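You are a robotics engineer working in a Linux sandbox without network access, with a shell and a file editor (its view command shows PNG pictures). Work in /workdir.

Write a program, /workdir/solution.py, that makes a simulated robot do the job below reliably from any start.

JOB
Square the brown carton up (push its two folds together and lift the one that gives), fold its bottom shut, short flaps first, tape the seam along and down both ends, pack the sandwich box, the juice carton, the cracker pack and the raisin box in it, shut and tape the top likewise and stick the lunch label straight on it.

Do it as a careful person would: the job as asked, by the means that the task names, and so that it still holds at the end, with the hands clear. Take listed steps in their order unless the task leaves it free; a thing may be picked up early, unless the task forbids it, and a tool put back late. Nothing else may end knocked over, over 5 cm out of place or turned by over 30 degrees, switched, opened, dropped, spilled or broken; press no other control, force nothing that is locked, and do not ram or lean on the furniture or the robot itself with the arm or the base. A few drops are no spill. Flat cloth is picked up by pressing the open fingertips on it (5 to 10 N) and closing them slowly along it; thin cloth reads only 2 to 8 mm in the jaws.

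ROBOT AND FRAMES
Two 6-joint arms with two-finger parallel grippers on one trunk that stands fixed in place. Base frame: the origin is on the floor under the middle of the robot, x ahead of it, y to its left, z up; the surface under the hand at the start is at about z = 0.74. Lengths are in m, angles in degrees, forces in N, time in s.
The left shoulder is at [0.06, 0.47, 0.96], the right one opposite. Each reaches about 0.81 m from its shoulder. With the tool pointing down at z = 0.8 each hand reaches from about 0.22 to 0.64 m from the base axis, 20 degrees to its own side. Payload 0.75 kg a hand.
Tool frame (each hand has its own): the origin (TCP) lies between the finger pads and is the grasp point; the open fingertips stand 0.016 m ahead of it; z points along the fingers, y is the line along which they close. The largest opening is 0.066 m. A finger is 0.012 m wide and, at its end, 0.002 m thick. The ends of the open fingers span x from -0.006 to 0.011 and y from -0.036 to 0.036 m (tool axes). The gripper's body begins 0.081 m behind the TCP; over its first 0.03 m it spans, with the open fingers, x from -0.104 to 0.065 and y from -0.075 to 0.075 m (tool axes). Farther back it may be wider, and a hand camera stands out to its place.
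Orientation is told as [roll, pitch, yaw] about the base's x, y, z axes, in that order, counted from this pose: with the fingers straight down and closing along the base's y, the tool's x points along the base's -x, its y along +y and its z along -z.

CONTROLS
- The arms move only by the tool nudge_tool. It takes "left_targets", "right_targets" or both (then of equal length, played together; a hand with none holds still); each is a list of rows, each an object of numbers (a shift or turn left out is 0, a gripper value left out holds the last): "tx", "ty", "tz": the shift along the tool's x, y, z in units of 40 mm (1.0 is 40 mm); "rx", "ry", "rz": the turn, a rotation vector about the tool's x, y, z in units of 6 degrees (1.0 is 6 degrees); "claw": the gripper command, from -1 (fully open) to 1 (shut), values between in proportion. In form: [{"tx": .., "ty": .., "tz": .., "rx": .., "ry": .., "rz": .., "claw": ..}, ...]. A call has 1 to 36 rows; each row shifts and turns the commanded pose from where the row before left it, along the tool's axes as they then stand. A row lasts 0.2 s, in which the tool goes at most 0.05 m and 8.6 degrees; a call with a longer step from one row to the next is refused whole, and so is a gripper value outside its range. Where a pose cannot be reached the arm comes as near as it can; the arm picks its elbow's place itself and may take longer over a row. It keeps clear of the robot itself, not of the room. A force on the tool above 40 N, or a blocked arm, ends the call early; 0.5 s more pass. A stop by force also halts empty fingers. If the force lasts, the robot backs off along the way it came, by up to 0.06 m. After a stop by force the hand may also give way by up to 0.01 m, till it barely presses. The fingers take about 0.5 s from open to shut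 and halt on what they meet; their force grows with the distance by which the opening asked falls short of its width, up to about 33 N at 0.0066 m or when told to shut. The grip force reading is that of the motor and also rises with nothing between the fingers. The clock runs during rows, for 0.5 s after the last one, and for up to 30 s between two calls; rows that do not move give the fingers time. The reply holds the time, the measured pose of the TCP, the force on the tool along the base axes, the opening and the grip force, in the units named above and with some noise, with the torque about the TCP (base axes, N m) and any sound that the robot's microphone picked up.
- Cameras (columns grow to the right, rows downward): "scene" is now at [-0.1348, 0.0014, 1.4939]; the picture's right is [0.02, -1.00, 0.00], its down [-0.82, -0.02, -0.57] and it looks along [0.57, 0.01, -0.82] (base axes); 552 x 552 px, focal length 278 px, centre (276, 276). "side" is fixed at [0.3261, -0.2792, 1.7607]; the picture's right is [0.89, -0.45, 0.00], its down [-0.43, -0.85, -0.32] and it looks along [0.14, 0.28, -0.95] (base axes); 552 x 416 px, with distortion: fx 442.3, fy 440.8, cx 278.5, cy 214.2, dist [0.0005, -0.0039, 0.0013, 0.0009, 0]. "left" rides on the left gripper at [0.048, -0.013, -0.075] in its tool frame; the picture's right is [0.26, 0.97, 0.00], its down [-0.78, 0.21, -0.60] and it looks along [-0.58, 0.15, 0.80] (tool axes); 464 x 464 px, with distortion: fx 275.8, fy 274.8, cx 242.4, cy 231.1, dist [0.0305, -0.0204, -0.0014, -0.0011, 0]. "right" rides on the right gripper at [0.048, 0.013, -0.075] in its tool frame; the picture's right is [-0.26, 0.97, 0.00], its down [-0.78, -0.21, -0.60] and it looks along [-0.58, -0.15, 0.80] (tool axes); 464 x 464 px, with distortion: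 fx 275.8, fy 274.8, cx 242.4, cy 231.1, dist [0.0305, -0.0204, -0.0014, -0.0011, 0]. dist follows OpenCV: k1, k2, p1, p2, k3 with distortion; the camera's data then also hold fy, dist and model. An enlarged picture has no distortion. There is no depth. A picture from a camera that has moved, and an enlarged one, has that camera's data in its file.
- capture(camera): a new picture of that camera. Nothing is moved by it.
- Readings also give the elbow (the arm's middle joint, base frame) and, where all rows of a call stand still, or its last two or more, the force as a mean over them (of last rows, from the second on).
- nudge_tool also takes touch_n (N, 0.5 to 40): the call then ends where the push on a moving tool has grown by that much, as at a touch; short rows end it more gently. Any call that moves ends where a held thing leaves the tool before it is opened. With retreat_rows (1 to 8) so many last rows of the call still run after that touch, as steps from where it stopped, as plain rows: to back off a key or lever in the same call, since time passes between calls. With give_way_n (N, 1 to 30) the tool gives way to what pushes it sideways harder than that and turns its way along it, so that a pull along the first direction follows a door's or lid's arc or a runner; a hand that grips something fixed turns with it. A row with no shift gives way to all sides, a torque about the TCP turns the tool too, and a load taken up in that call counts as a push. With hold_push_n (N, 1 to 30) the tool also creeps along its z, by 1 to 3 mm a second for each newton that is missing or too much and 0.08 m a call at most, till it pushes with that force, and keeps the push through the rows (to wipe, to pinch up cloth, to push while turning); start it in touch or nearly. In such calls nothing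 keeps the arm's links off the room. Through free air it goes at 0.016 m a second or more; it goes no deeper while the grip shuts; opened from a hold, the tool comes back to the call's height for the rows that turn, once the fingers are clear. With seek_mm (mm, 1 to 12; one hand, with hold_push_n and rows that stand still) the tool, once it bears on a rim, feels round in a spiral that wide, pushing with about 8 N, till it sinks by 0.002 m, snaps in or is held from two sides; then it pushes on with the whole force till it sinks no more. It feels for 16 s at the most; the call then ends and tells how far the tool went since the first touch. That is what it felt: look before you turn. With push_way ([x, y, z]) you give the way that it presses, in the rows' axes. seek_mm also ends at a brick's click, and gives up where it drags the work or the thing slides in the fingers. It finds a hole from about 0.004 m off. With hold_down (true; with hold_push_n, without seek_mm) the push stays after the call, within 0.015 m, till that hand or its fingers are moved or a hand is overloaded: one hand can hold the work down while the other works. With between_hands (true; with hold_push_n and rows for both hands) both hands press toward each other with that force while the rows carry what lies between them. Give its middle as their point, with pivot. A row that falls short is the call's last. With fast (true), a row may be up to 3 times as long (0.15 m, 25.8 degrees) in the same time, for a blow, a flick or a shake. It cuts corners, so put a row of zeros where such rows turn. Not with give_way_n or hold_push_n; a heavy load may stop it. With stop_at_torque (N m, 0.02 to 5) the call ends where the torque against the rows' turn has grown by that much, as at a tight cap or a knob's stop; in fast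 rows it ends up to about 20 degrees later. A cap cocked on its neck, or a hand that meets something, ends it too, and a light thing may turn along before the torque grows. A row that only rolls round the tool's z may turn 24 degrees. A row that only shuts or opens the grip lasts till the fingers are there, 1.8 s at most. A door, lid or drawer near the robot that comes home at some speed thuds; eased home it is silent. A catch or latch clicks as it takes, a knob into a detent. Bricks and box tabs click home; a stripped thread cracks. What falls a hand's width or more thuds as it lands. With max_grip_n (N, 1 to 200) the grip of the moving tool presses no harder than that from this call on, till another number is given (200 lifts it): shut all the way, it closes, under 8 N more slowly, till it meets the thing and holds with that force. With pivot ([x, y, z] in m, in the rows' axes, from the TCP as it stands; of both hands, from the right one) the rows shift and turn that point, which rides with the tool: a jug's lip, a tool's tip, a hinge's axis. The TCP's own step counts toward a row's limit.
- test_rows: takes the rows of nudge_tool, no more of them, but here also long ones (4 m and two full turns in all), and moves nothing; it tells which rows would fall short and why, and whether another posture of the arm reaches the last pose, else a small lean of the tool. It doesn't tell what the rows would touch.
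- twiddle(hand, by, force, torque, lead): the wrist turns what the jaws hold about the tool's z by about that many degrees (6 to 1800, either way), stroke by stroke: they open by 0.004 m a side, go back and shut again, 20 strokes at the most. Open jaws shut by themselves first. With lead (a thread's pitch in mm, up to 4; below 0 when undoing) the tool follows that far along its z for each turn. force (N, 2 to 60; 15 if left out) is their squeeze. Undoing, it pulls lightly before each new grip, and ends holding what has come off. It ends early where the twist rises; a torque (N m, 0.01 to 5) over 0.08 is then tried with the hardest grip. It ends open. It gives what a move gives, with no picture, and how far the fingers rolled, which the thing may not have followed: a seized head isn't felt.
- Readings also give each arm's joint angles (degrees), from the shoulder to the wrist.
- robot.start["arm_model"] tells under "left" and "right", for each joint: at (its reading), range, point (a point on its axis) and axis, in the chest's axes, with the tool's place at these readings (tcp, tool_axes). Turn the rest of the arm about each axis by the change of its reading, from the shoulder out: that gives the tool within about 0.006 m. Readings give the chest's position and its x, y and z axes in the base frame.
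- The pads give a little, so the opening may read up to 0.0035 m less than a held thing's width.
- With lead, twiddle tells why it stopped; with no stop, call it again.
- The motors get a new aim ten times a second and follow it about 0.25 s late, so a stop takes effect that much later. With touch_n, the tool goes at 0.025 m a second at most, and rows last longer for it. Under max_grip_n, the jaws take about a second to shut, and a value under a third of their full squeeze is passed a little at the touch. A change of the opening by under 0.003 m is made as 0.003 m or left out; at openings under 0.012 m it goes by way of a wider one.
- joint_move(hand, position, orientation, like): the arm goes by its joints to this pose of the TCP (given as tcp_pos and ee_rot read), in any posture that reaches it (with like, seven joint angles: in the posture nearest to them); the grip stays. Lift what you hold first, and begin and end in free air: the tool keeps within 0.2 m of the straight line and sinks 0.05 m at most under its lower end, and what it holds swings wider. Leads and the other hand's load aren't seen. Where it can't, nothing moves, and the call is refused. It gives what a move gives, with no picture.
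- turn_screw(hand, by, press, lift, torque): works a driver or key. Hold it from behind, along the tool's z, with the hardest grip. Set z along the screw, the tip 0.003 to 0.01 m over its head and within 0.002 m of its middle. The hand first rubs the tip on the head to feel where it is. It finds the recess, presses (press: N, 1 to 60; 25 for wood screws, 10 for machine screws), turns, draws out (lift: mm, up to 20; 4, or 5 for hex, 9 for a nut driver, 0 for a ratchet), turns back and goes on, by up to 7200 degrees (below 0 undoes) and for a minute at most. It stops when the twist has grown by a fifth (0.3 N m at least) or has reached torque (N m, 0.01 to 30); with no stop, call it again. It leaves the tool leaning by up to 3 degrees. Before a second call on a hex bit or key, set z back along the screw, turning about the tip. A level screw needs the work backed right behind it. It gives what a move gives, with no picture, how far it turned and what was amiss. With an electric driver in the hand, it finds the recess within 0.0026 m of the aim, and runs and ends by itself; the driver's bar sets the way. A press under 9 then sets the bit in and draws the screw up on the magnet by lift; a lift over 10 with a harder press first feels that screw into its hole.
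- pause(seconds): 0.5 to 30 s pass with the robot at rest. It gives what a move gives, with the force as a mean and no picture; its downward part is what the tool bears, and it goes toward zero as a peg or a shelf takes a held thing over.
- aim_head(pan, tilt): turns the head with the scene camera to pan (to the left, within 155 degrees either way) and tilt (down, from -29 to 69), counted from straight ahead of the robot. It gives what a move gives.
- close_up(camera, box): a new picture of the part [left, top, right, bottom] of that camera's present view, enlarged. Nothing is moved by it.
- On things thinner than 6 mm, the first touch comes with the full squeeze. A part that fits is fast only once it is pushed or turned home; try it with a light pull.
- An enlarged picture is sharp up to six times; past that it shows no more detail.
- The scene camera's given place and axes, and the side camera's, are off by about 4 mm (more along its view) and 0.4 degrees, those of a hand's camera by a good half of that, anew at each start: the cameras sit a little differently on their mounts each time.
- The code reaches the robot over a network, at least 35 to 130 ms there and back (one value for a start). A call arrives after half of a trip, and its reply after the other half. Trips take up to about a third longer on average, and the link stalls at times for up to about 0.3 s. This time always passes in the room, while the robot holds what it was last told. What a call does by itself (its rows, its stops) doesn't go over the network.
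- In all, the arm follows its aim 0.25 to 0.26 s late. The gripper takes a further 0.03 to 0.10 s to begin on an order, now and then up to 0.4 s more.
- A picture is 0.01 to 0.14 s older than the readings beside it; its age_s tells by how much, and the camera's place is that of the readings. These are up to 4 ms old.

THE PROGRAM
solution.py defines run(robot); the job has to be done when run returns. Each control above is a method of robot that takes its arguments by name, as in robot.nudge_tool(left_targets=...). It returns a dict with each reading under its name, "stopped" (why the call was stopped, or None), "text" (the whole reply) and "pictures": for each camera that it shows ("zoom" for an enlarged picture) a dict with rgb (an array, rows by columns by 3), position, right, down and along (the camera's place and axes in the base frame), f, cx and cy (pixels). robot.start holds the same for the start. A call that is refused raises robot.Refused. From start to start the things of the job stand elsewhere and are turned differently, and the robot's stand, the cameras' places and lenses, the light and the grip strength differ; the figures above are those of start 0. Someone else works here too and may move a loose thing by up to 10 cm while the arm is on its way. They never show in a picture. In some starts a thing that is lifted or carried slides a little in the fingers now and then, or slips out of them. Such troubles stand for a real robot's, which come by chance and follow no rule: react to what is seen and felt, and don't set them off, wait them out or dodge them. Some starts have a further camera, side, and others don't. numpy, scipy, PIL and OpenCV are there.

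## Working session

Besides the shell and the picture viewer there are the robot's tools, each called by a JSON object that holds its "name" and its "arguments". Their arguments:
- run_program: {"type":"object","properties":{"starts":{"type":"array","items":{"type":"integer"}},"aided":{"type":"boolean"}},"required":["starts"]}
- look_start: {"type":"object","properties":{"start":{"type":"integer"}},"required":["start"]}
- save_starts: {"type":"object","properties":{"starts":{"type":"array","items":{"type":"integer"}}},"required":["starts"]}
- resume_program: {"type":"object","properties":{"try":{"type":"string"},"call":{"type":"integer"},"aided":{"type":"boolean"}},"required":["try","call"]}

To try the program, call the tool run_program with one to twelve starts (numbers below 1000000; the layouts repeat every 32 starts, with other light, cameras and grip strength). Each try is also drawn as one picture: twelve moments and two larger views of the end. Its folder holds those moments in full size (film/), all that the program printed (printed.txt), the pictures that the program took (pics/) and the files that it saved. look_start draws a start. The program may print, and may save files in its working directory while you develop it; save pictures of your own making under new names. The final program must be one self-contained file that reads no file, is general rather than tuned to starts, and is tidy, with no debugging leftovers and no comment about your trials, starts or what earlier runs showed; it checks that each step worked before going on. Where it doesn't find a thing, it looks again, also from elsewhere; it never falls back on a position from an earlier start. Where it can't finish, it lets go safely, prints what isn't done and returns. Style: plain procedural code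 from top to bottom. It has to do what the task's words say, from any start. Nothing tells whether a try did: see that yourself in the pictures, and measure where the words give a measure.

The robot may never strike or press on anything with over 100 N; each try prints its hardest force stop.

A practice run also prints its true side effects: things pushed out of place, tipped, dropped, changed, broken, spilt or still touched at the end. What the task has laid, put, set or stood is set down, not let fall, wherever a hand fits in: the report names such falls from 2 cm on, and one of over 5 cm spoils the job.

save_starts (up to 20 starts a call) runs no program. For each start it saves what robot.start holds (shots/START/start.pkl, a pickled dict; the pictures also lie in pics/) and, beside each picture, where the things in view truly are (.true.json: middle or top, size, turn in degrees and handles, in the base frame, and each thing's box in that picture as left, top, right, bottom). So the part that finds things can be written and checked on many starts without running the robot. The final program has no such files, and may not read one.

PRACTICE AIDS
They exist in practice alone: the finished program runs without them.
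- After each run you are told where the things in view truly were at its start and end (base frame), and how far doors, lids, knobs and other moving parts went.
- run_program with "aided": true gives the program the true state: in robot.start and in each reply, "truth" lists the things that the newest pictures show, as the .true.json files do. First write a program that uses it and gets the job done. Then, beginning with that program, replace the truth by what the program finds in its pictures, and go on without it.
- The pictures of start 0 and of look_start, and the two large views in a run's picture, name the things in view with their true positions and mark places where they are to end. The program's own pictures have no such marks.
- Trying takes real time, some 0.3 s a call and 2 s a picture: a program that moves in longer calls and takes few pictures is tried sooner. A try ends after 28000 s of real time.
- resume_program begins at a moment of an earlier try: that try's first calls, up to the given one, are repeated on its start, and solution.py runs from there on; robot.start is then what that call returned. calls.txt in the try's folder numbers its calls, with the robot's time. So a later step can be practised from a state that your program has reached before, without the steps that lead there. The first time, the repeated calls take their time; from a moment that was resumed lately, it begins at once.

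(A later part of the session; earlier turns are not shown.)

```bash
cd /workdir && cat src/55_tape.py src/80_run.py src/30_things.py
```

```text
# ------------------------------------------------------------------- taping

GUN_POINTS = np.vstack([HANDLE[0], ROLL[0, ::3], ROLL[0, 1::3], drum(*ROLLER[:2], 0.014, -0.029, 0.029)[0, ::3]])
NOSE_DOWN = np.column_stack([-Z, X, -Y])


def hanging(droop_angle=48):
    """The gun in the tool's axes, as it hangs from the fingers."""
    R = np.column_stack([vec(cosd(droop_angle), 0, sind(droop_angle)), -Y, vec(sind(droop_angle), 0, -cosd(droop_angle))])
    return vec(0, 0, 0.006) + R @ vec(0.047, 0.0165, 0.014), R


def gun_grasp(gun, lean=0):
    return compose(gun, (vec(-0.053, -0.017, -0.005 + 0.02 * sind(lean)), rx(-lean) @ np.diag([1, -1, -1])))


def gun_arc(gun):
    """The hand's way from the gun lying flat to the gun hanging free, its nose staying on the table at first."""
    grasp, nose = gun_grasp(gun), gun[1][:, 0]
    return [shifted(grasp, 0.22 * sind(a) * Z + 0.2 * (1 - cosd(a)) * nose) for a in range(0, 51, 10)] + [shifted(grasp, 0.24 * Z + 0.06 * nose)]


def off_body(pose):
    return gap_to(placed(pose, GRIPPER), BODY)


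def grip_gun(lean):
    """Shut the fingers lightly on the handle, after a look from close by."""
    grasp = gun_grasp(S["at"]["gun"], lean)
    approach("right", [shifted(grasp, 0.09 * Z), grasp], grip=0.066)
    go("right", shifted(grasp, 0.045 * Z))
    cam = hand_picture("right")
    gun = settle(cam, gun_parts(cam), S["at"]["gun"], (0.003, 0.003, 0))
    note("gun", lean, (gun[0] - S["at"]["gun"][0]) * 1000, share(cam, colour(cam, "red"), placed(gun, HANDLE)))
    if norm(gun[0] - S["at"]["gun"][0]) > 0.02 or share(cam, colour(cam, "red"), placed(gun, HANDLE)) < 0.6:
        raise Trouble("the tape gun has been moved")
    note_gun(gun)
    go("right", shifted(gun_grasp(gun, lean), 0.035 * Z), grip=0.042 + lean / 3000, least=3)
    go("right", gun_grasp(gun, lean), speed=0.06)
    width = jaws("right", 0, 6, max_grip_n=15)
    note("gun width", width)
    if not 0.015 < width < 0.027 + lean / 2000:
        raise Trouble("the fingers have missed the tape gun's handle")


def draw_gun_out(gun):
    """Slide a gun that lies too near the robot to be taken from straight above."""
    out = gun[1][:, 1]
    grip_gun(max(range(8, 21, 4), key=lambda lean: min(0.01, off_body(gun_grasp(gun, lean)))))
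    by = max(np.arange(0.01, 0.07, 0.003), key=lambda d: min(0.01, off_body(shifted(gun_grasp(S["at"]["gun"]), d * out))))
    step("right", by * out, speed=0.04)
    jaws("right", 0.05, max_grip_n=200)
    note_gun(shifted(gun, by * out))
    step("right", 0.09 * Z)


def take_gun():
    for _ in range(3):
        park("right")
        look_for_gun()
        if off_body(gun_grasp(S["at"]["gun"])) > 0.004:
            break
        draw_gun_out(S["at"]["gun"])
    grip_gun(0)
    take_up("right", "gun", placed(hanging(), GUN_POINTS), (0.42, vec(0.06, 0, 0.04)))
    del S["things"]["gun handle"]
    go("right", gun_arc(S["at"]["gun"])[1:], speed=0.07)
    jaws("right", 0, max_grip_n=200)


def gun_in_hand():
    """Hold the gun up before the head to see by what angle it droops in the fingers."""
    R = rz(-25) @ NOSE_DOWN
    approach("right", [compose((vec(0.2, -0.22, 0.93) - R @ ROLLER, R), inverse(hanging()))])
    cam, tool = head_picture(vec(0.2, -0.22, 1), 0.15), pose_of("right")
    strand = drum(*ROLLER[:2], ROLLER_RADIUS, -0.023, 0.025)
    strand[0, 8:16, :2] = 0.06, 0.045

    def solids(x):
        return placed(compose(tool, hanging(x[0])), np.concatenate([ROLL, strand])) + x[1] * cam["right"] + x[2] * cam["down"]

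    tape = colour(cam, "tape")
    x, _ = best_of(lambda x: under(cam, tape - 0.3, solids(x))[0], [vec(a, 0, 0) for a in (34, 48, 62)], (3, 0.004, 0.004))
    note("held", x, share(cam, tape, solids(x)), width_of("right"))
    if share(cam, tape, solids(x)) < 0.42 or not 30 < x[0] < 62 or norm(x[1:]) > 0.02:
        raise Trouble("the tape gun does not hang as it should")
    return x[0] + 1.4


def gun_slide():
    """How far the gun has slid in the fingers, toward its nose and toward its plate, as the hand's camera sees it."""
    cam, tool = hand_picture("right"), pose_of("right")
    parts = gun_parts(cam)

    def score(x):
        gun = compose(tool, compose(hanging(x[0]), (vec(x[1] + 0.009, 0, -x[2] - 0.003), np.eye(3))))
        return sum(under(cam, weights, placed(gun, solids))[0] for weights, solids in parts)

    x = best_of(score, product((36, 48, 60), (-0.01, 0.005, 0.02), (0, 0.012, 0.024)), (3, 0.004, 0.004))[0]
    note("slide", x * (1, 1000, 1000))
    return x[1:]


def lay_gun():
    gun = S["at"]["gun"]
    way = gun_arc(shifted(gun, np.clip(gun_slide()[1] - 0.004, 0, 0.03) * Z - 0.006 * gun[1][:, 0]))[::-1]
    approach("right", way)
    go("right", way[1:3], speed=0.07)
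    S["load"]["right"] = (0.0, np.zeros(3))
    go("right", way[3:], speed=0.07)
    jaws("right", 0.042)
    let_go("right")
    note_gun(gun)
    step("right", 0.1 * Z)


def rolling(carton, held, along, height, lean):
    """The tool pose that has the gun's roller here, its handle leaning so far toward the near end."""
    R = ry(-lean) @ NOSE_DOWN
    return compose(carton, compose((vec(along, 0, LID + height) - R @ ROLLER, R), inverse(held)))


def taping_way(carton, held):
    out, r = END + ROLLER_RADIUS, ROLLER_RADIUS
    stops = ((out + 0.015, 0.01, 0), (out + 0.015, -0.043, 0), (out, r, 0), (0.05, r, 15), (-END, r, 25),
             (-out - 0.008, r, 54), (-out - 0.014, -0.012, 56), (-out - 0.014, -0.047, 56), (-out - 0.06, 0.022, 35))
    return [rolling(carton, held, *at) for at in stops]


def bear_down(pose, push):
    """Press the roller down at this pose and follow till the flaps are met; returns how much lower they lie than thought."""
    depth = 0.0
    for _ in range(2):
        go("right", shifted(pose, -depth * Z), push=push, speed=0.03, least=3)
        depth += np.clip((placed(aim_of("right"), S["point"]["right"]) - placed(pose_of("right"), S["point"]["right"]))[2], -0.008, 0.008)
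    note("bear", round(depth * 1000, 1), force_on("right"))
    if depth > 0.014:
        raise Trouble("the roller has missed the carton")
    go("right", shifted(pose, -depth * Z), speed=0.03)
    return depth


def draw_tape(carton, droop_angle):
    """Hold the flaps shut with the left hand and roll the tape up the far end, along the seam and down the near end."""
    u, w = carton[1][:, 0], carton[1][:, 1]
    out, r = END + ROLLER_RADIUS, ROLLER_RADIUS

    def at(along, height, lean, aside=0.0):
        return shifted(rolling(carton, hanging(droop_angle - lean / 20), along, height, lean), aside * w)

    approach("left", [across_seam(carton, 0, -0.04, 0.06), across_seam(carton, 0, -0.032)], grip=0)
    confirm_carton()
    go("left", across_seam(carton, 0, -0.032), speed=0.05, push=-10 * Z)
    go("left", across_seam(carton, 0, -0.032), push=-20 * Z, least=3)
    note_carton(S["stance"], S["carton"], S["skew"], (90, 90, 70, 70))
    S["point"]["right"] = placed(hanging(droop_angle), ROLLER)
    approach("right", taping_way(carton, hanging(droop_angle)))
    if np.any(gun_slide() > (0.018, 0.01)):
        raise Trouble("the tape gun has slid in the fingers")
    go("right", at(out + 0.015, -0.037, 0), speed=0.07)
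    wg("free")
    note("free", 1000 * (pose_of("right")[0] - aim_of("right")[0]))
    check_free("right", 0.009)
    go("right", at(out, -0.037, 0), speed=0.03, push=-10 * u, least=4)
    wg("touch")
    go("right", at(out, 0.006, 0), speed=0.03)
    wg("up")
    go("right", at(out, r + 0.006, 0), push=-2 * u, least=4)
    wg("corner")
    go("right", [at(out - 0.006, r + 0.01, 2), at(END - 0.016, r + 0.007, 6)], speed=0.03, push=-3 * u)
    wg("over")
    top = r - bear_down(at(END - 0.018, r, 8), -12 * Z - 3 * u)
    wg("top")
    go("right", at(0.05, top, 15), speed=0.04)
    go("left", across_seam(carton, 0, -0.032, 0.006), push=0 * Z, least=2)
    go("left", across_seam(carton, 0.02, 0.045, 0.03))
    go("left", across_seam(carton, 0.02, 0.045), speed=0.05)
    go("left", across_seam(carton, 0.02, 0.045), push=-15 * Z, least=3)
    top -= bear_down(at(0.05, top, 15), -12 * Z - 3 * u)
    wg("mid")
    go("right", [at(0, top, 18), at(-END + 0.004, top, 22)], speed=0.04)
    wg("end")
    go("right", at(-END, top, 50), push=-6 * Z)
    wg("edge")
    go("right", at(-out - 0.008, r + 0.003, 54), speed=0.03, push=-2 * Z)
    for first, last, aside in ((-0.012, -0.012, 0.012), (-0.024, -0.045, 0.018)):  # the push sways the gun to the right
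        go("right", at(-out - 0.014, first, 56, aside - 0.008), speed=0.04, push=0 * Z)
        go("right", at(-out, first, 56, aside), speed=0.03, push=10 * u, least=3)
        wg("wall")
        go("right", at(-out, last, 56, aside), speed=0.03)
        wg("down")
        go("right", at(-out - 0.014, last, 56, 0.01), speed=0.04, push=0 * Z, least=2)
    go("right", [at(-out - 0.06, 0.022, 35), at(-out - 0.06, 0.075, 20)], speed=0.06)
    S["point"]["right"] = 0.016 * Z
    go("left", across_seam(carton, 0.02, 0.045, 0.03), push=0 * Z)
    step("left", 0.05 * Z + 0.05 * w)


def tape_shown(cam, carton, spots):
    """For each of these places on the carton's middle line, whether its colour differs from the card on both sides."""
    picture = np.log(cv2.GaussianBlur(cam["rgb"].astype(np.float32), (0, 0), 1.5) + 5)
    at = project(cam, placed(carton, np.array(spots)[:, None] + np.outer((-0.012, 0.012, -0.042, 0.042), Y))) - 0.5
    colours = cv2.remap(picture, at.astype(np.float32), None, cv2.INTER_LINEAR)
    red, green, blue = (colours[:, :2] - colours[:, 2:]).mean(1).T
    note("tape", (np.linalg.norm([red - green, green - blue, (red + green + blue) / 9], axis=0) * 100).round().astype(int))
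    return np.linalg.norm([red - green, green - blue, (red + green + blue) / 9], axis=0) > 0.04


def is_taped(carton):
    """See the tape along the seam and down the near end from the head, and down the far end from the right hand."""
    cam, end = head_picture(carton[0] + LID * Z, 0.15), placed(carton, vec(END, 0, 0.03))
    seam = tape_shown(cam, carton, [(along, 0, LID) for along in np.linspace(-0.095, 0.095, 20)])
    near = tape_shown(cam, carton, [(-END, 0, height) for height in (0.04, 0.032, 0.024)])
    views = [looking_at("right", end, heading(S["carton"][2] + azimuth, tilt), 0.24) for azimuth in (120, 140, 160) for tilt in (35, 50)]
    approach("right", [min(views, key=lambda pose: strain("right", [pose], ()))], grip=0.066)
    far = tape_shown(hand_picture("right"), carton, [(END, 0, height) for height in (0.04, 0.032, 0.024)])
    return seam.mean() > 0.85 and near.all() and far.all()


def tape_seam(stance):
    if not fold_long_flaps(stance):
        return False
    if min(S["flaps"][2:]) > 75:
        if is_taped(standing()):
            return True
        if S["done"].count(stance + " strip") >= 3:
            S["doubts"].append(f"the tape may not be whole on the side that was up with the carton {stance}")
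            return True
    take_gun()
    draw_tape(standing(), gun_in_hand())
    S["done"].append(stance + " strip")
    lay_gun()
    S["flaps"][:] = SHUT


# ------------------------------------------------------------------ the job

def withdraw():
    """After a mishap: free both hands, raise them, and put the tape gun back."""
    if S["holding"] not in (None, "label"):
        hand = next(iter(S["held"]))
        if width_of(hand) < 0.008:
            let_go(hand)
    for hand in HANDS:
        S["point"][hand] = 0.016 * Z
        with suppress(Trouble):
            wake(hand)
            if hand not in S["held"]:
                jaws(hand, min(width_of(hand) + 0.015, 0.066), max_grip_n=200)
            step(hand, 0.05 * Z - 0.02 * aim_of(hand)[1][:, 2], push=0 * Z, speed=0.06)
    if S["holding"] == "gun":
        lay_gun()
    park(*HANDS)


def put_back():
    """Set down what is still held, where it was taken from."""
    for hand in list(S["held"]):
        approach(hand, [shifted(S["taken at"], 0.07 * Z), S["taken at"]])
        go(hand, S["taken at"], speed=0.05)
        jaws(hand, min(width_of(hand) + 0.02, 0.066))
        let_go(hand)


def see_to(step_of_job, *arguments):
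    """Repeat a step till it is seen to be done; each round looks first and acts only if it has to."""
    why = "it does not come out right"
    for _ in range(8):
        try:
            if step_of_job(*arguments):
                return
        except Trouble as trouble:
            why = trouble
            note("TROUBLE", trouble)
            print(f"Starting the step anew, since {trouble}.")
            with suppress(Trouble):
                withdraw()
    raise Trouble(why)


def get_ready():
    if "carton" not in S:
        calibrate()
    survey()
    return True


JOB = [("find the things", get_ready),
       ("square the carton up", square_up),
       ("stand it bottom up", stand_bottom_up),
       ("fold the short bottom flaps", fold_short_flaps, "bottom up"),
       ("turn it for taping", turn_for_taping, "bottom up"),
       ("fold the long bottom flaps", fold_long_flaps, "bottom up"),
       ("tape the bottom", tape_seam, "bottom up"),
       ("lay it on its end", lay_on_end),
       ("stand it upright", stand_upright),
       *[("pack the " + name, pack, name) for name in PACKS],
       ("fold the short top flaps", fold_short_flaps, "upright"),
       ("turn it for taping", turn_for_taping, "upright"),
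       ("fold the long top flaps", fold_long_flaps, "upright"),
       ("tape the top", tape_seam, "upright"),
       ("stick the label on", stick_label)]


def run(robot):
    begin(robot)
    for k, (_, *step_of_job) in enumerate(JOB):
        try:
            see_to(*step_of_job)
        except Trouble as trouble:
            with suppress(Trouble):
                put_back()
                withdraw()
            print(f"Stopped, since {trouble}. Not done:", "; ".join(name for name, *_ in JOB[k:]))
            return
    print("The carton is packed, taped and labelled" + "".join("; but " + doubt for doubt in S["doubts"]) + ".")


# --------------------------------------------------------- the loose things

def block(centre, sides):
    return (centre + (CORNERS - 0.5) * sides)[None]


def drum(x, y, radius, low, high):
    return np.array([[(x + radius * cosd(a), y + radius * sind(a), z) for a in range(0, 360, 18) for z in (low, high)]])


def lying(x, z):
    """The pose of a thing from its place and yaw on the table."""
    return vec(x[0], x[1], z), rz(x[2])


def numbers_of(pose):
    return vec(pose[0][0], pose[0][1], atand(pose[1][1, 0], pose[1][0, 0]))


PACKS = {"sandwich box": ("yellow", vec(0.125, 0.052, 0.04)), "juice carton": ("orange", vec(0.118, 0.047, 0.038)),
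         "cracker pack": ("blue", vec(0.1, 0.045, 0.028)), "raisin box": ("red", vec(0.062, 0.042, 0.022))}
TRAY_TOP, GUN_LEVEL, LABEL_LEVEL = TABLE + 0.004, TABLE + 0.029, TABLE + 0.075
LEFT_SIDE, RIGHT_SIDE = vec(0.42, 0.33, TABLE), vec(0.43, -0.33, TABLE)
ROLLER, ROLLER_RADIUS = vec(0.1415, -0.0505, 0), 0.012
HANDLE = block(vec(-0.093, -0.017, 0), (0.128, 0.02, 0.03))
ROLL, HUB = drum(0.033, 0.0105, 0.054, -0.023, 0.025), drum(0.033, 0.0105, 0.037, 0.024, 0.025)
LABEL, LABEL_BAND = block(0 * X, (0.114, 0.076, 0)), block(0.045 * X, (0.024, 0.076, 0))


def settle(cam, parts, pose, steps=(0.004, 0.004, 2)):
    """The pose on the table, near this one, at which the solids of all parts best cover their weights."""
    def score(x):
        return sum(under(cam, weights, placed(lying(x, pose[0][2]), solids))[0] for weights, solids in parts)

    return lying(climb(score, numbers_of(pose), steps)[0], pose[0][2])


def stands_out(cam, mask, pose, solid, margin):
    """How much more of the mask lies on the solid than on and round it."""
    wider = solid + np.sign(solid - solid.mean(1)) * (margin, margin, 0)
    return share(cam, mask, placed(pose, solid)) - share(cam, mask, placed(pose, wider))


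def pack_weights(cam, name, near):
    """Above zero on the patches of a pack's colour and of about its size, stripes and letters filled in; zero on the carton."""
    carton = grown(cover(cam, S["carton solids"]), 4)
    mask = np.zeros_like(carton)
    for patch in blobs(colour(cam, PACKS[name][0]) * ~carton, 30):
        if bounding_box(on_level(cam, np.argwhere(patch)[::3, ::-1], near[2]))[1] < 0.21:
            mask |= patch
    stripe = int(min(0.012 * cam["f"] / norm(near - cam["position"]), 35))
    return (grown(grown(mask, stripe), -stripe) - np.float32(0.3)) * ~carton


def find_pack(cam, name, near, radius):
    solid = block(0 * X, PACKS[name][1])
    near = vec(near[0], near[1], TRAY_TOP + PACKS[name][1][2] / 2)
    weights = pack_weights(cam, name, near)
    own = (weights > 0).astype(np.float32)
    starts = [vec(p[0], p[1], yaw) for p in scattered(cam, own, near, radius, 0.014) for yaw in range(0, 180, 30)]
    x, score = best_of(lambda x: stands_out(cam, own, lying(x, near[2]), solid, 0.018), starts, (0.008, 0.008, 8))
    pose = settle(cam, [(weights, solid)], lying(x, near[2])) if score > 0.25 else None
    return pose if pose and share(cam, own, placed(pose, solid)) > 0.6 else None


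def note_pack(name, pose):
    S["at"][name] = pose
    mark(name, pose, -PACKS[name][1] / 2, PACKS[name][1] / 2)


def look_for_packs():
    """Find the one blue thing, and then the other packs and the tray beside it."""
    blue = seek("cracker pack", lambda cam: find_pack(cam, "cracker pack", LEFT_SIDE, 0.36), "left", LEFT_SIDE, 0.34)[0]
    for name in PACKS:
        note_pack(name, seek(name, lambda cam: find_pack(cam, name, blue, 0.18), "left", blue, 0.24))
    a, b = S["at"]["sandwich box"][0], S["at"]["raisin box"][0]
    tray = vec(*(a + b)[:2] / 2, atand(*(a - b)[1::-1]))
    mark("tray", lying(tray, TABLE), (-0.148, -0.085, 0), (0.152, 0.085, 0.01))
    S["left edge"] = footprint(tray, (0.15, 0.085))[:, 1].max() + 0.04


def gun_parts(cam):
    red, tape = colour(cam, "red"), colour(cam, "tape")
    return [(2 * red - 1, HANDLE), (red - 0.5, HUB), (np.maximum(red, tape) - 0.5, ROLL)]


def find_gun(cam):
    red, tape = colour(cam, "red"), colour(cam, "tape")

    def score(x):
        pose = lying(x, GUN_LEVEL)
        return stands_out(cam, red, pose, HANDLE, 0.02) + share(cam, red, placed(pose, HUB)) / 2 + share(cam, tape, placed(pose, ROLL))

    handles = scattered(cam, red, vec(0.35, -0.28, GUN_LEVEL), 0.3, 0.016)
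    x, best = best_of(score, [vec(*(p - rz(yaw) @ HANDLE[0].mean(0))[:2], yaw) for p in handles for yaw in range(-150, -20, 15)], (0.008, 0.008, 4))
    return settle(cam, gun_parts(cam), lying(x, GUN_LEVEL)) if best > 1.15 else None


def note_gun(pose):
    S["at"]["gun"] = pose
    mark("gun", pose, (-0.03, -0.06, -0.029), (0.154, 0.065, 0.029))
    mark("gun handle", pose, (-0.157, -0.027, -0.029), (-0.03, -0.007, 0.015))


def look_for_gun():
    near = seek("tape gun", find_gun, "right", RIGHT_SIDE, 0.33)
    cam = head_picture(near[0], 0.18)
    note_gun(settle(cam, gun_parts(cam), near))


def label_parts(cam):
    green = colour(cam, "green")
    return [(np.maximum(green, hsv(cam)[2] > 0.68) - 0.5, LABEL), (green - 0.5, LABEL_BAND)]


def find_label(cam, near, radius, yaws=range(-75, 76, 15)):
    """The label lying level with this place; its x runs from the white end to the green one."""
    parts, bands = label_parts(cam), scattered(cam, colour(cam, "green"), near, radius, 0.01)
    starts = [vec(*(p - 0.045 * heading(yaw))[:2], yaw) for p in bands for yaw in yaws]
    x, score = best_of(lambda x: sum(share(cam, weights, placed(lying(x, near[2]), solid)) for weights, solid in parts), starts, (0.006, 0.006, 6))
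    return settle(cam, parts, lying(x, near[2])) if score > 0.45 else None


def look_for_feeder():
    near = seek("label", lambda cam: find_label(cam, vec(0.53, -0.3, LABEL_LEVEL), 0.3), "right", RIGHT_SIDE, 0.33)
    cam = head_picture(near[0], 0.11)
    S["at"]["label"] = settle(cam, label_parts(cam), near)
    mark("feeder", S["at"]["label"], (-0.057, -0.06, -0.075), (0.086, 0.06, 0.001))


def look_for_table_edge():
    """Find where the bright table top begins in front of the robot, and keep the work off its back."""
    plan, places = plan_view(head_picture(vec(0.3, 0, TABLE), 0.45), vec(0.3, 0), (0.14, 0.4), TABLE, 0.003)
    light = shades(plan)[2]
    bright = (light > 0.8 * np.percentile(light[:15], 85)).mean(1) > 0.1
    S["edge"] = places[np.argmin(np.r_[bright[:-1], False]), 0, 0]
    back = max(0.58, S["edge"] + 0.34, footprint(S["carton"], FLAT)[:, 0].max() + 0.01)
    mark("back", (back * X + TABLE * Z, np.eye(3)), (0, -0.22), (0.3, 0.21, 0.27))


def look_for_brown_things():
    """Note what the head sees of the carton's colour that is not the carton."""
    cam = head_picture(vec(0.5, -0.03, TABLE + 0.08), 0.45)
    others = grown(grown(colour(cam, "card") > 0, -1), 3) & ~grown(cover(cam, flat_solids(*S["carton"])), 8)
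    S["brown things"] = cam, others.astype(np.float32)


def survey():
    look_for_brown_things()
    look_for_table_edge()
    look_for_packs()
    look_for_gun()
    look_for_feeder()
```

```bash
cd /workdir && cat src/40_carton.py src/50_shut.py; cat dry.py drylib.py; cat mk.sh sm.sh lg.sh
```

```text
# -------------------------------------------------------- seeing the carton
# Its axes: the origin in the middle of the walls, x along the seam, z toward the end that is being worked on.
# Its numbers: place and yaw, the skew of its short walls, the angles of the two short and the two long flaps at that end.

ON_FLAPS, ON_BOTTOM, ON_SIDE, ON_END = TABLE + vec(0.126, 0.052, 0.079, 0.109)  # heights of the origin
END, FLANK, LID = 0.109, 0.079, 0.053  # from the origin to a short wall, a long wall and the shut flaps
SHORT_RIM, LONG_RIM = 0.0465, 0.0505  # from the origin to the flaps' hinges
OPEN, SHUT = (0, 0, 0, 0), (90, 90, 90, 90)
HIDDEN = 0.232  # up to here the robot itself hides the table from its head
TOWARD_ROBOT = (np.zeros(3), ry(-90))
EDGES = np.array([(0, 4), (1, 5), (2, 6), (3, 7), (0, 1), (2, 3), (4, 5), (6, 7)])  # the long edges of a plate


def carton_plates(skew, upper, lower):
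    """The walls and the flaps in the carton's axes; long flaps that are folded press the short ones down."""
    upper = np.r_[np.maximum(upper[:2], np.interp(max(upper[2:]), (15, 30, 90), (-90, 80, 90))), upper[2:]]
    slant, plates = vec(sind(skew), cosd(skew), 0), []
    for k, s in enumerate((-1, 1, -1, 1)):
        along, length, rim, middle = (slant, SHORT, SHORT_RIM, s * LONG / 2 * X) if k < 2 else (-X, LONG, LONG_RIM, s * SHORT / 2 * slant)
        out = s * vec(along[1], -along[0], 0)
        hinge = middle + CARD / 2 * out
        plates.append((hinge, length * along, CARD * out, 2 * rim * Z))
        for up, angle in ((Z, upper[k]), (-Z, lower[k])):
            way, face = cosd(angle) * up - sind(angle) * out, sind(angle) * up + cosd(angle) * out
            plates.append((hinge + rim * up + FLAP / 2 * way, (length - 0.006) * along, CARD * face, FLAP * way))
    plates = np.array(plates)
    return plates[:, :1] + (CORNERS - 0.5) @ plates[:, 1:]


def carton_shape(stance, x):
    height, R, lower = {"on its side": (TABLE + SHORT / 2 * cosd(x[3]) + CARD, rx(90), OPEN), "bottom up": (ON_FLAPS, np.eye(3), OPEN),
                        "on its end": (ON_END, ry(-90) @ rz(x[3]), SHUT), "upright": (ON_BOTTOM, np.eye(3), SHUT)}[stance]
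    return placed((vec(x[0], x[1], height), rz(x[2]) @ R), carton_plates(x[3], x[4:], lower))


def edge_points(plates):
    a, b = plates[:, EDGES[:, 0], None], plates[:, EDGES[:, 1], None]
    return a + (b - a) * np.linspace(0.05, 0.95, 10)[:, None]


def in_sight(cam, plates):
    """Which points on the plates' edges neither a plate nor the robot hides."""
    points, middles = edge_points(plates), plates.mean(1)[:, None]
    to_cube = np.linalg.inv(plates[:, [4, 2, 1]] - plates[:, :1])
    start = (points.reshape(-1, 3) - middles) @ to_cube
    way = (cam["position"] - middles) @ to_cube - start + 1e-9
    half = np.sign(way) * (0.498, 0.45, 0.498)
    hidden = np.maximum(((-half - start) / way).max(2), 0) < ((half - start) / way).min(2)
    return ~hidden.any(0).reshape(points.shape[:3]) & (on_level(cam, project(cam, points), TABLE)[..., 0] > HIDDEN)


def carton_clues(cam):
    """Per pixel: whether it shows card, and the doubled direction of the edges near it, spread ever less widely."""
    if "clues" not in cam:
        card = colour(cam, "card")
        places = on_level(cam, np.dstack(np.indices(card.shape)[::-1]), TABLE)
        survey_cam, others = S["brown things"]
        own = 1 - cv2.remap(others, project(survey_cam, places).astype(np.float32), None, cv2.INTER_LINEAR)
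        light = np.sqrt(cv2.GaussianBlur(cam["rgb"].astype(np.float32).mean(2), (0, 0), 0.8) + 10)
        gx, gy = (cv2.Sobel(light, -1, *order) * 100 for order in ((1, 0), (0, 1)))
        lines = (cv2.Canny(gx.astype(np.int16), gy.astype(np.int16), 80, 130, L2gradient=True) > 0) * np.exp(2j * np.arctan2(gy, gx))
        fields = [2.5 * s * cv2.GaussianBlur(np.dstack([lines.real, lines.imag]).astype(np.float32), (0, 0), s) for s in (5, 2.5, 1)]
        arms = cover(cam, np.concatenate([placed(pose, block(0 * X, 2 * half)) for h in HANDS for pose, half in arm_boxes(h)]))
        glare = grown(grown(card * own > 0.5, 45), -45) & (min(S["flaps"]) > 75)  # tape and label on a shut carton
        cam["clues"] = card * own - (1 - card) * (hsv(cam)[2] > 0.3) * (places[..., 0] > HIDDEN) * ~grown(arms, 6) * ~glare, fields
    return cam["clues"]


def likeness(cam, plates, sharpness=2, shown=None):
    """How well the plates cover the card in the picture and lie on its edges, in pixels."""
    card, fields = carton_clues(cam)
    pixels = project(cam, edge_points(plates)).astype(np.float32) - 0.5
    along = (pixels[:, :, 1:2] - pixels[:, :, :1]) @ (1, 1j) + 1e-9
    found = cv2.remap(fields[sharpness], pixels.reshape(-1, 10, 2), None, cv2.INTER_LINEAR).reshape(pixels.shape) @ (1, -1j)
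    match = np.clip(-(found * (along / np.abs(along)) ** 2).real, 0, 1)
    return under(cam, card, plates)[0] + 2 * (np.abs(along) * (match - 0.4))[in_sight(cam, plates) if shown is None else shown].sum()


def mismatch(cam, plates):
    """The share of the picture along the plates' outline that is wrongly card or wrongly none."""
    card, body = carton_clues(cam)[0], grown(grown(cover(cam, plates), 4), -4)
    rim = np.r_[-card[grown(body, -2) & ~grown(body, -14)], card[grown(body, 14) & ~grown(body, 2)]]
    return (rim > 0).sum() / max((rim != 0).sum(), 1) if body.any() and (card[body] > 0).mean() > 0.4 else 1.0


def fit_carton(cam, stance, start, free=True):
    """The numbers near the start that suit the picture best; unless `free`, only place and yaw change."""
    steps = np.r_[0.008, 0.008, 4, (6, 0, 0, 0, 0) if stance == "on its side" else (2, 6, 6, 6, 6)] * np.maximum(np.arange(8) < 3, free)
    x = climb(lambda x: under(cam, carton_clues(cam)[0], carton_shape(stance, x))[0], start, np.r_[0.012, 0.012, 6, [0] * 5], 2)[0]
    trust = np.r_[0, 0, 0, 1, np.where(start[4:] > 80, 10, 1)]  # shut flaps tend to stay so
    for sharpness in range(3):
        def score(x, shown=None):
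            overbent = np.maximum(np.r_[-4 - x[3], x[4:] - 92], 0).sum()
            return likeness(cam, carton_shape(stance, x), sharpness, shown) - trust @ np.abs(x - start) - 120 * overbent

        for flaps in ((4, 5), (6, 7), 4, 5, 6, 7) if steps[4] and sharpness < 2 else ():
            x = max([x] + [np.where(np.isin(range(8), flaps), angle, x) for angle in range(0, 91, 9)], key=score)
        shown = in_sight(cam, carton_shape(stance, x))
        x = climb(lambda x: score(x, shown), x, steps / 2 ** sharpness, 2)[0]
    return x


def note_carton(stance, place, skew=0, flaps=OPEN):
    S["stance"], S["carton"], S["skew"], S["flaps"] = stance, np.array(place[:3], float), skew, np.array(flaps, float)
    S["carton solids"] = carton_shape(stance, np.r_[place[:3], skew, flaps])
    corners = carton_shape(stance, np.r_[0, 0, 0, skew, flaps]).reshape(-1, 3)
    mark("carton", lying(place, 0), corners.min(0), corners.max(0))


def carton_picture():
    return head_picture(vec(*S["carton"][:2], TABLE + 0.08), 0.29)


def see_carton(*stances):
    """Find in which of these stances the carton is, and where."""
    park(*HANDS)
    for far in (0, 0.07, 0.14):
        cam, fits = carton_picture(), []
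        for stance in stances:
            forms = [(skew, *OPEN) for skew in (88, 45, 0)] if stance == "on its side" else [(0, *S["flaps"] * (stance == S["stance"]))]
            starts = [np.r_[S["carton"] + (a, b, yaw), form] for form in forms for a in {-far, 0, far} for b in {-far, 0, far}
                      for yaw in (range(-75, 91, 15) if far else [0])]
            starts.sort(key=lambda x: under(cam, carton_clues(cam)[0], carton_shape(stance, x))[0])
            for x in (fit_carton(cam, stance, start) for start in starts[-4:]):
                fits.append((likeness(cam, carton_shape(stance, x)), stance, x))
        _, stance, x = max(fits, key=lambda fit: fit[0])
        seen(cam, fits)
        if mismatch(cam, carton_shape(stance, x)) < (0.12 if far else 0.07):
            note_carton(stance, x, x[3], x[4:])
            return stance
    raise Trouble("the carton is not to be seen " + " or ".join(stances))


def standing(place=None):
    return lying(S["carton"] if place is None else place, ON_BOTTOM if S["stance"] == "upright" else ON_FLAPS)


def see_standing(stance, facing):
    """The pose of the standing carton, its x about the given way."""
    see_carton(stance)
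    if abs(wrap(S["carton"][2] - facing)) > 90:
        note_carton(stance, S["carton"] + (0, 0, 180), S["skew"], S["flaps"][[1, 0, 3, 2]])
    S["carton"][2] = facing + wrap(S["carton"][2] - facing)
    return standing()


def confirm_carton():
    """With the hands all but on the carton, see that it is still where it was."""
    cam, before = carton_picture(), np.r_[S["carton"], S["skew"], S["flaps"]]
    now = fit_carton(cam, S["stance"], before, free=False)
    gain = likeness(cam, carton_shape(S["stance"], now)) - likeness(cam, carton_shape(S["stance"], before))
    note("confirm", ((now - before)[:3] * (1000, 1000, 1)).round(), round(gain))
    if norm((now - before)[:3] * (1, 1, 0.002)) > 0.009 and gain > 1000:
        S["carton"] = now[:3]
        raise Trouble("the carton has been moved")


# ------------------------------------------------- choosing where to work

def best_place(cost, wish, steps):
    """The numbers near those wished for at which the cost is least."""
    def score(x):
        return -cost(x) - 0.02 * np.sum(((x - wish) / np.maximum(steps, 1e-9)) ** 2)

    x, value = climb(score, wish, steps, 3)
    if value < -2:
        others = [wish + 3 * (vec(*k) - 1) * steps for k in np.ndindex(*[3] * len(wish))]
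        x, value = max((x, value), best_of(score, others, steps, 2), key=lambda found: found[1])
    note("place", x, round(cost(x), 2))
    return x


def cramped(x, support):
    """A penalty for a standing carton that is near other things, or whose middle is not so far in from the table's edge."""
    ground = footprint(x, (END, FLANK))
    return 4 * crowding(ground) + 4 * lack(gap_to(ground, BODY), 0.01) + 20 * lack(x[0] - S["edge"], support)


def strains(ways):
    return sum(strain(hand, way) for hand, way in ways.items())


# ------------------------------------------------------------------ folding


def on_short_flap(carton, hand, angle, gap=0.0055):
    """The shut fingertips on the outside of this hand's short flap, folded so far."""
    s, lean = -SIDE[hand], np.interp(angle, (0, 90, 145), (35, 27, 18))
    point = vec(-0.105 * s, 0.006, SHORT_RIM + 0.0015) + ry(s * angle) @ vec(-gap * s, 0, 0.06)
    return compose(carton, tip_at(point, axes(vec(s * sind(lean), 0.08, -cosd(lean)), x=-Y)))


def creasing_ways(carton, most):
    return {h: [on_short_flap(carton, h, 0, 0.035)] + [on_short_flap(carton, h, a) for a in np.linspace(0, most, 5)] for h in HANDS}


def creasing_cost(carton, most):
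    """How hard it is to fold the short flaps here, and then to take the carton by its near flap."""
    return strains(creasing_ways(carton, most)) + strain("right", [compose(carton, NEAR_FLAP[1])])


def fold_short_flaps(stance):
    carton = see_standing(stance, -90)
    if min(S["flaps"][:2]) > 62:
        return True
    most = 130 if stance == "upright" else 140
    for h, way in creasing_ways(carton, most).items():
        approach(h, way, grip=0)
    confirm_carton()
    move(*[[on_short_flap(carton, h, a) for a in range(0, most + 1, 10)] for h in HANDS], speed=0.07)
    call("pause", seconds=13)
    watch("creasing")
    move(*[[on_short_flap(carton, h, a, 0.012) for a in range(most - 10, 40, -15)] for h in HANDS], speed=0.08)
    move(*[shifted(aim_of(h), 0.05 * Z + 0.03 * SIDE[h] * carton[1][:, 0]) for h in HANDS])
    S["flaps"][:2] = 78


def on_long_flap(carton, hand, angle):
    """The side of the shut fingers on the edge of this hand's long flap, folded so far."""
    s, lean = -SIDE[hand], np.interp(angle, (30, 70, 88), (91, 76, 66))
    R = axes(vec(0, -s * sind(lean), -cosd(lean)), x=s * Z)
    edge = vec(-0.02 * s, 0.075 * s, LONG_RIM) + rx(s * angle) @ vec(0, 0.004 * s, 0.076)
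    return compose(carton, (edge - R @ vec(-0.0096 * s, 0, 0.002), R))


def on_both_short_flaps(carton, height):
    return compose(carton, tip_at(vec(0, -0.015, LONG_RIM + height), axes(0.36 * Y - Z, x=Y - 0.17 * X)))


def across_seam(carton, along, across, height=0.0):
    """The left hand's shut fingers lying on the long flaps."""
    R = axes(heading(-72, 71), x=Z)
    return compose(carton, (vec(along, across, LONG_RIM + 0.003 + height) - R @ vec(-0.006, 0, 0.016), R))


def taping_cost(x, level):
    """How hard it is to fold the long flaps, to tape them and to do the next step with the carton here."""
    carton, held = lying(x, level), hanging()
    cost = cramped(x, 0.055) + strains({h: [on_long_flap(carton, h, a) for a in (0, 45, 88)] for h in HANDS})
    cost += strain("right", [compose(carton, NEAR_FLAP[0])]) + strain("right", [on_both_short_flaps(carton, z) for z in (0.1, 0)])
    cost += strain("left", [across_seam(carton, 0, -0.04, 0.06), across_seam(carton, 0, -0.032), across_seam(carton, 0.02, 0.045)])
    way = taping_way(carton, held)
    gun = np.vstack([placed(compose(pose, held), GUN_POINTS) for pose in way])
    cost += strain("right", way) + lack(gap_to(gun, BODY), 0.02) + crowding(gun, 0.02, ("carton", "gun", "gun handle"))
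    if level == ON_BOTTOM:
        return cost + strain("right", labelling_way(carton)[::5])
    return cost + strains({h: [compose(lying(x - (0, 0, 90), level), clamping(h, SECOND_ROLL, 0.015))] for h in HANDS})


def shift_carton(goal):
    """Slide the standing carton to this place: by an open flap, or else between both hands."""
    frames = [blend(standing(), standing(goal), t) for t in np.linspace(0, 1, 9)]
    if S["flaps"][2] < 15:
        way = min(([compose(frame, grasp) for frame in frames] for grasp in NEAR_FLAP), key=lambda way: strain("right", way))
        approach("right", [shifted(way[0], 0.07 * Z)] + way, grip=0.04)
        pinch_flap("right", way[0])
        go("right", way, spin=25)
        jaws("right", 0.03)
        step("right", 0.06 * Z)
    else:
        holds = [([(p, R @ rz(yaw)) for p, R in frames], (half, vec(0, aside, 0.015), 0, 20))
                 for yaw, half in ((0, END), (-90, FLANK)) for aside in (0, 0.03, -0.03)]
        carry_carton(*min(holds, key=lambda hold: strains(clamp_ways(*hold))))
    note_carton(S["stance"], goal, S["skew"], S["flaps"])


def turn_for_taping(stance, slack=1.5):
    level = see_standing(stance, -60)[0][2]
    here = taping_cost(S["carton"], level)
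    note("here", here)
    if here < slack:
        return True
    goal = best_place(lambda x: taping_cost(x, level), vec(max(0.355, S["edge"] + 0.06), -0.05, -28), (0.02, 0.02, 6))
    if norm((S["carton"] - goal) * (1, 1, 0.0025)) < 0.012 or here < taping_cost(goal, level) + slack:
        return True
    shift_carton(goal)


def fold_long_flaps(stance):
    if not turn_for_taping(stance, 10):
        return False
    if min(S["flaps"][2:]) > 38:
        return True
    carton = standing()
    w, loose = carton[1][:, 1], max(S["flaps"][2:]) < 25
    left, right = ([on_long_flap(carton, h, max(a, first - 5)) for a in range(0, 89, 8)] for h, first in zip(HANDS, S["flaps"][:1:-1]))
    approach("left", [shifted(left[0], 0.03 * Z + 0.03 * w)] + left, grip=0)
    if loose:
        approach("right", [on_both_short_flaps(carton, z) for z in (0.1, 0)], grip=0.066)
        go("right", on_both_short_flaps(carton, 0.03))
        confirm_carton()
        go("right", on_both_short_flaps(carton, -0.016), speed=0.04)
    go("left", shifted(left[0], 0.008 * Z), speed=0.06)
    go("left", left[:2], speed=0.04, push=-6 * Z - 1.5 * w)
    go("left", left[2:7], speed=0.05, push=-8 * Z)
    watch("48")
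    if loose:
        go("right", [shifted(on_both_short_flaps(carton, z), -out * w) for z, out in ((0.04, 0.015), (0.11, 0.04))])
    go("left", left[7:], speed=0.04)
    approach("right", [shifted(right[0], 0.03 * Z - 0.03 * w)] + right, grip=0)
    go("right", shifted(right[0], 0.008 * Z), speed=0.06)
    go("right", right[:2], speed=0.04, push=-6 * Z + 1.5 * w)
    go("right", right[2:6], speed=0.05, push=-8 * Z)
    watch("40")
    go("left", [on_long_flap(carton, "left", a) for a in (75, 60, 45)], speed=0.05, push=0 * Z)
    step("left", 0.04 * Z + 0.03 * w)
    go("right", right[6:], speed=0.04)
    call("pause", seconds=6)
    go("right", [on_long_flap(carton, "right", a) for a in (75, 60, 45)], speed=0.05, push=0 * Z)
    step("right", 0.04 * Z - 0.05 * w)
    S["flaps"][:] = 88, 88, 52, 52
exec(open('/workdir/drylib.py').read())
for s in map(int,sys.argv[1:]):
    setup(s); t0=time.time()
    print('--- layout',s,S['carton'][:3])
    for k,(name,f,*a) in enumerate(JOB):
        if k==0: continue
        NOW['k']=k
        try:
            f(*a)
            if f is pack and a[0] in S['things']: f(*a)
            if k in(6,16): is_taped(lying(S['carton'],ON_FLAPS if k==6 else ON_BOTTOM))
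            while k==1 and S['skew']>80: n=len(OUT); f(*a); del OUT[n:]
        except Trouble as e: OUT.append(f'TROUBLE {e} '+'<'.join(fr.name for fr in traceback.extract_tb(e.__traceback__)[::-1][:4])); let_go('left'); let_go('right')
        if OUT: print(k,' ; '.join(OUT)); OUT.clear()
    print('clock',round(S['reading']['clock']),'cpu',round(time.time()-t0))
# offline run of the planner on the true layouts, with the seeing mocked
import sys,glob,time,warnings,traceback
warnings.filterwarnings('ignore')
for f in sorted(glob.glob('/workdir/src/[0-8]*.py')): exec(compile(open(f).read(),f,'exec'))
import lay,pickle
np.set_printoptions(precision=3,suppress=True,linewidth=200)
EDGE={10:0.35,6:0.296,15:0.3}
OUT=[]
def note(*a):
    if a[0]=='place': OUT.append(f"{a[1]} {a[2]}")
    if a[0]=='gun' and a[1]: OUT.append(f'gunlean {a[1]}')
    if a[0]=="hold": OUT.append(f"hold {a[1][0]} {[float(v) for v in a[2]]} {a[3]}")
    if a[0]=='grasps': OUT.append(str(round(a[1],1)))
wg=watch=seen=seen_gun=tape_pictures=st=lambda *a:None
class Fake:
    class Refused(Exception): pass
    def __getattr__(s,name):
        def f(**k):
            r=dict(S['reading']); r.update(stopped=None,text='')
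            rows=max(len(k.get('left_targets',[])),len(k.get('right_targets',[]))); r['clock']+=rows*0.2+0.6+k.get('seconds',0)
            for h in HANDS:
                q=S['aim'][h]-S['offset'][h]; p,R=forward(h,q)
                r[h+'_joint angles']=np.insert(q,2,0); r[h+'_tcp_pos']=p; r[h+'_ee_rot']=Rotation.from_matrix(R@DOWN).as_euler('xyz',degrees=True)
            return r
        return f
head_picture=hand_picture=lambda *a:dict(right=X,down=Y)
NOW={}
def see_carton(*stances):
    park(*HANDS); k=NOW['k']; note_carton(stances[0],S['carton'],88 if k==1 else 0,(88,88,52,52) if k in(6,16) else SHUT if k in(7,17) else OPEN); return stances[0]
confirm_carton=lambda:None
tape_shown=lambda *a:np.ones(3); lab=lambda:''
find_flat_carton=lambda:(S['carton'][:3],None)
settle=lambda cam,parts,pose,*a:pose
gun_slide=lambda:np.zeros(2)
gun_parts=label_parts=colour=pack_weights=lambda *a:np.zeros(1)
share=lambda *a:1; share_inside=lambda *a:0; under=lambda *a:(0,1)
look_for_gun=look_for_feeder=lambda:None
seek=lambda name,*a:S['at'][name]
find_label=lambda *a:None
_bo=best_of; best_of=lambda *a:_bo(*a) if len(a)>3 else (vec(47,0,0),1)
def jaws(hand,opening,rows=3,**o): return 0.02 if o.get('max_grip_n')==15 else 0.04 if hand=='left' else 0.003
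_route=route
def route(hand,a,b):
    r=_route(hand,a,b); g=min(clearance(hand,q,obstacles(hand)) for q in r); lim=min(0.012,clearance(hand,a,obstacles(hand))-0.005,clearance(hand,b,obstacles(hand))-0.005)
    if (g<lim or g<0) and S['holding']!='label': OUT.append(f"<{hand} gap {g:.3f} ends {clearance(hand,a,obstacles(hand)):.3f} {clearance(hand,b,obstacles(hand)):.3f}>")
    return r
def truth(s):
    T=lay.things(s)
    for f in glob.glob(f'/workdir/runs/05[46]_start{34 if s==2 else s}/data.pkl'):
        t=pickle.load(open(f,'rb'))['label'][1]; t=t if isinstance(t,dict) and 'things' not in t else {x['name']:x for x in t}
        for n,x in t.items(): T.setdefault(n,x)
    return T
def setup(s):
    T=truth(s); f=Fake(); f.start=pickle.load(open(f'/workdir/shots/{s}/start.pkl','rb')); S.clear(); NOW.clear(); begin(f)
    c=T['brown carton']; S['carton']=np.r_[c['centre'][:2]+0.075*heading(c['yaw'])[:2],c['yaw']]; S['edge']=EDGE.get(s,0.24); note_carton('on its side',S['carton'],88)
    mark("back", (vec(max(0.58, S["edge"] + 0.34, footprint(S["carton"], FLAT)[:, 0].max() + 0.01), 0, TABLE), np.eye(3)), (0, -0.22), (0.3, 0.21, 0.27))
    for n in PACKS: note_pack(n,(vec(*T[n]['centre']),rz(T[n]['yaw'])))
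    a, b = S["at"]["sandwich box"][0], S["at"]["raisin box"][0]
    mark("tray", lying([*(a + b)[:2] / 2, atand(*(a - b)[1::-1])], TABLE), (-0.148, -0.085, 0), (0.152, 0.085, 0.01))
    S["left edge"]=footprint([*(a + b)[:2] / 2, atand(*(a - b)[1::-1])],(0.15,0.085))[:,1].max()+0.04
    if s==15: T['red tape gun']=dict(centre=[0.408,-0.331,0.769],yaw=-92)
    g=T.get('red tape gun',dict(centre=[0.33,-0.36,0.769],yaw=-88)); note_gun((vec(*g['centre']),rz(g['yaw'])))
    l=T['lunch label']; S['at']['label']=(vec(*l['centre']),rz(l['yaw']+90)); mark("feeder", S["at"]["label"], (-0.057, -0.06, -0.075), (0.086, 0.06, 0.001))
def explain(cost,x):
    global lack
    L=[]; l0=lack
    def lack(room,wanted):
        v=l0(room,wanted)
        if v>1.5:
            fs=[f for f in traceback.extract_stack()[:-1] if '/src/' in f.filename and f.name not in('strains','<genexpr>')]
            fr=sys._getframe(1); loc=fr.f_locals; what=''
            if fr.f_code.co_name=='crowding':
                what=min(S['things'].items(),key=lambda nb:gap_to(loc['points'],[nb[1]]) if nb[0] not in loc['but'] else 1)[0]; loc=fr.f_back.f_locals
            elif fr.f_code.co_name=='strain': what='stretch' if wanted==0.05 else 'ease' if wanted==0.005 else 'body'
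            L.append(f"{loc.get('hand','')[:1]} {what} {room*1000:.0f}")
        return v
    cost(x); lack=l0
    return L
_bp=best_place
def best_place(cost,wish,steps):
    x=_bp(cost,wish,steps)
    if len(x)>1:
        e=explain(cost,x)
        if e: OUT.append('{'+', '.join(e)+'}')
    else: OUT.pop()
    return x
#!/bin/bash
# mk.sh 'python settings' [exp.py] : dev build
cd /workdir; cat src/[0-8]*.py dev.py $2 > solution.py; echo "$1" >> solution.py; python3 -m py_compile solution.py && echo built
#!/bin/bash
# sm.sh runprefix : troubles etc.
cd /workdir; for d in runs/$1_*; do echo "-- ${d#*_start} $(tail -1 $d/log.txt | cut -d' ' -f4-)"; awk '/==/{j=$3} /TROUBLE|SLOW|abort|label at|Error/{print j, $0}' $d/log.txt | sed -E 's/  */ /g; s/a hand was stopped: stopped//' | cut -c1-${2:-110} | awk '!(/label at/ && !s++)'; done
#!/bin/bash
# lg.sh run fromjob [width]
d=$(ls -d /workdir/runs/*${1} | tail -1); awk "/== ${2:-0} /{f=1} f" $d/log.txt | sed -E 's/  */ /g; s/\[ /[/g; s/ \]/]/g; s/([^0-9])0\.([0-9])/\1.\2/g; s/([0-9])\.0?([] ])/\1\2/g; s/([0-9][0-9]\.[0-9])[0-9]+/\1/g' | cut -c1-${3:-190}
```

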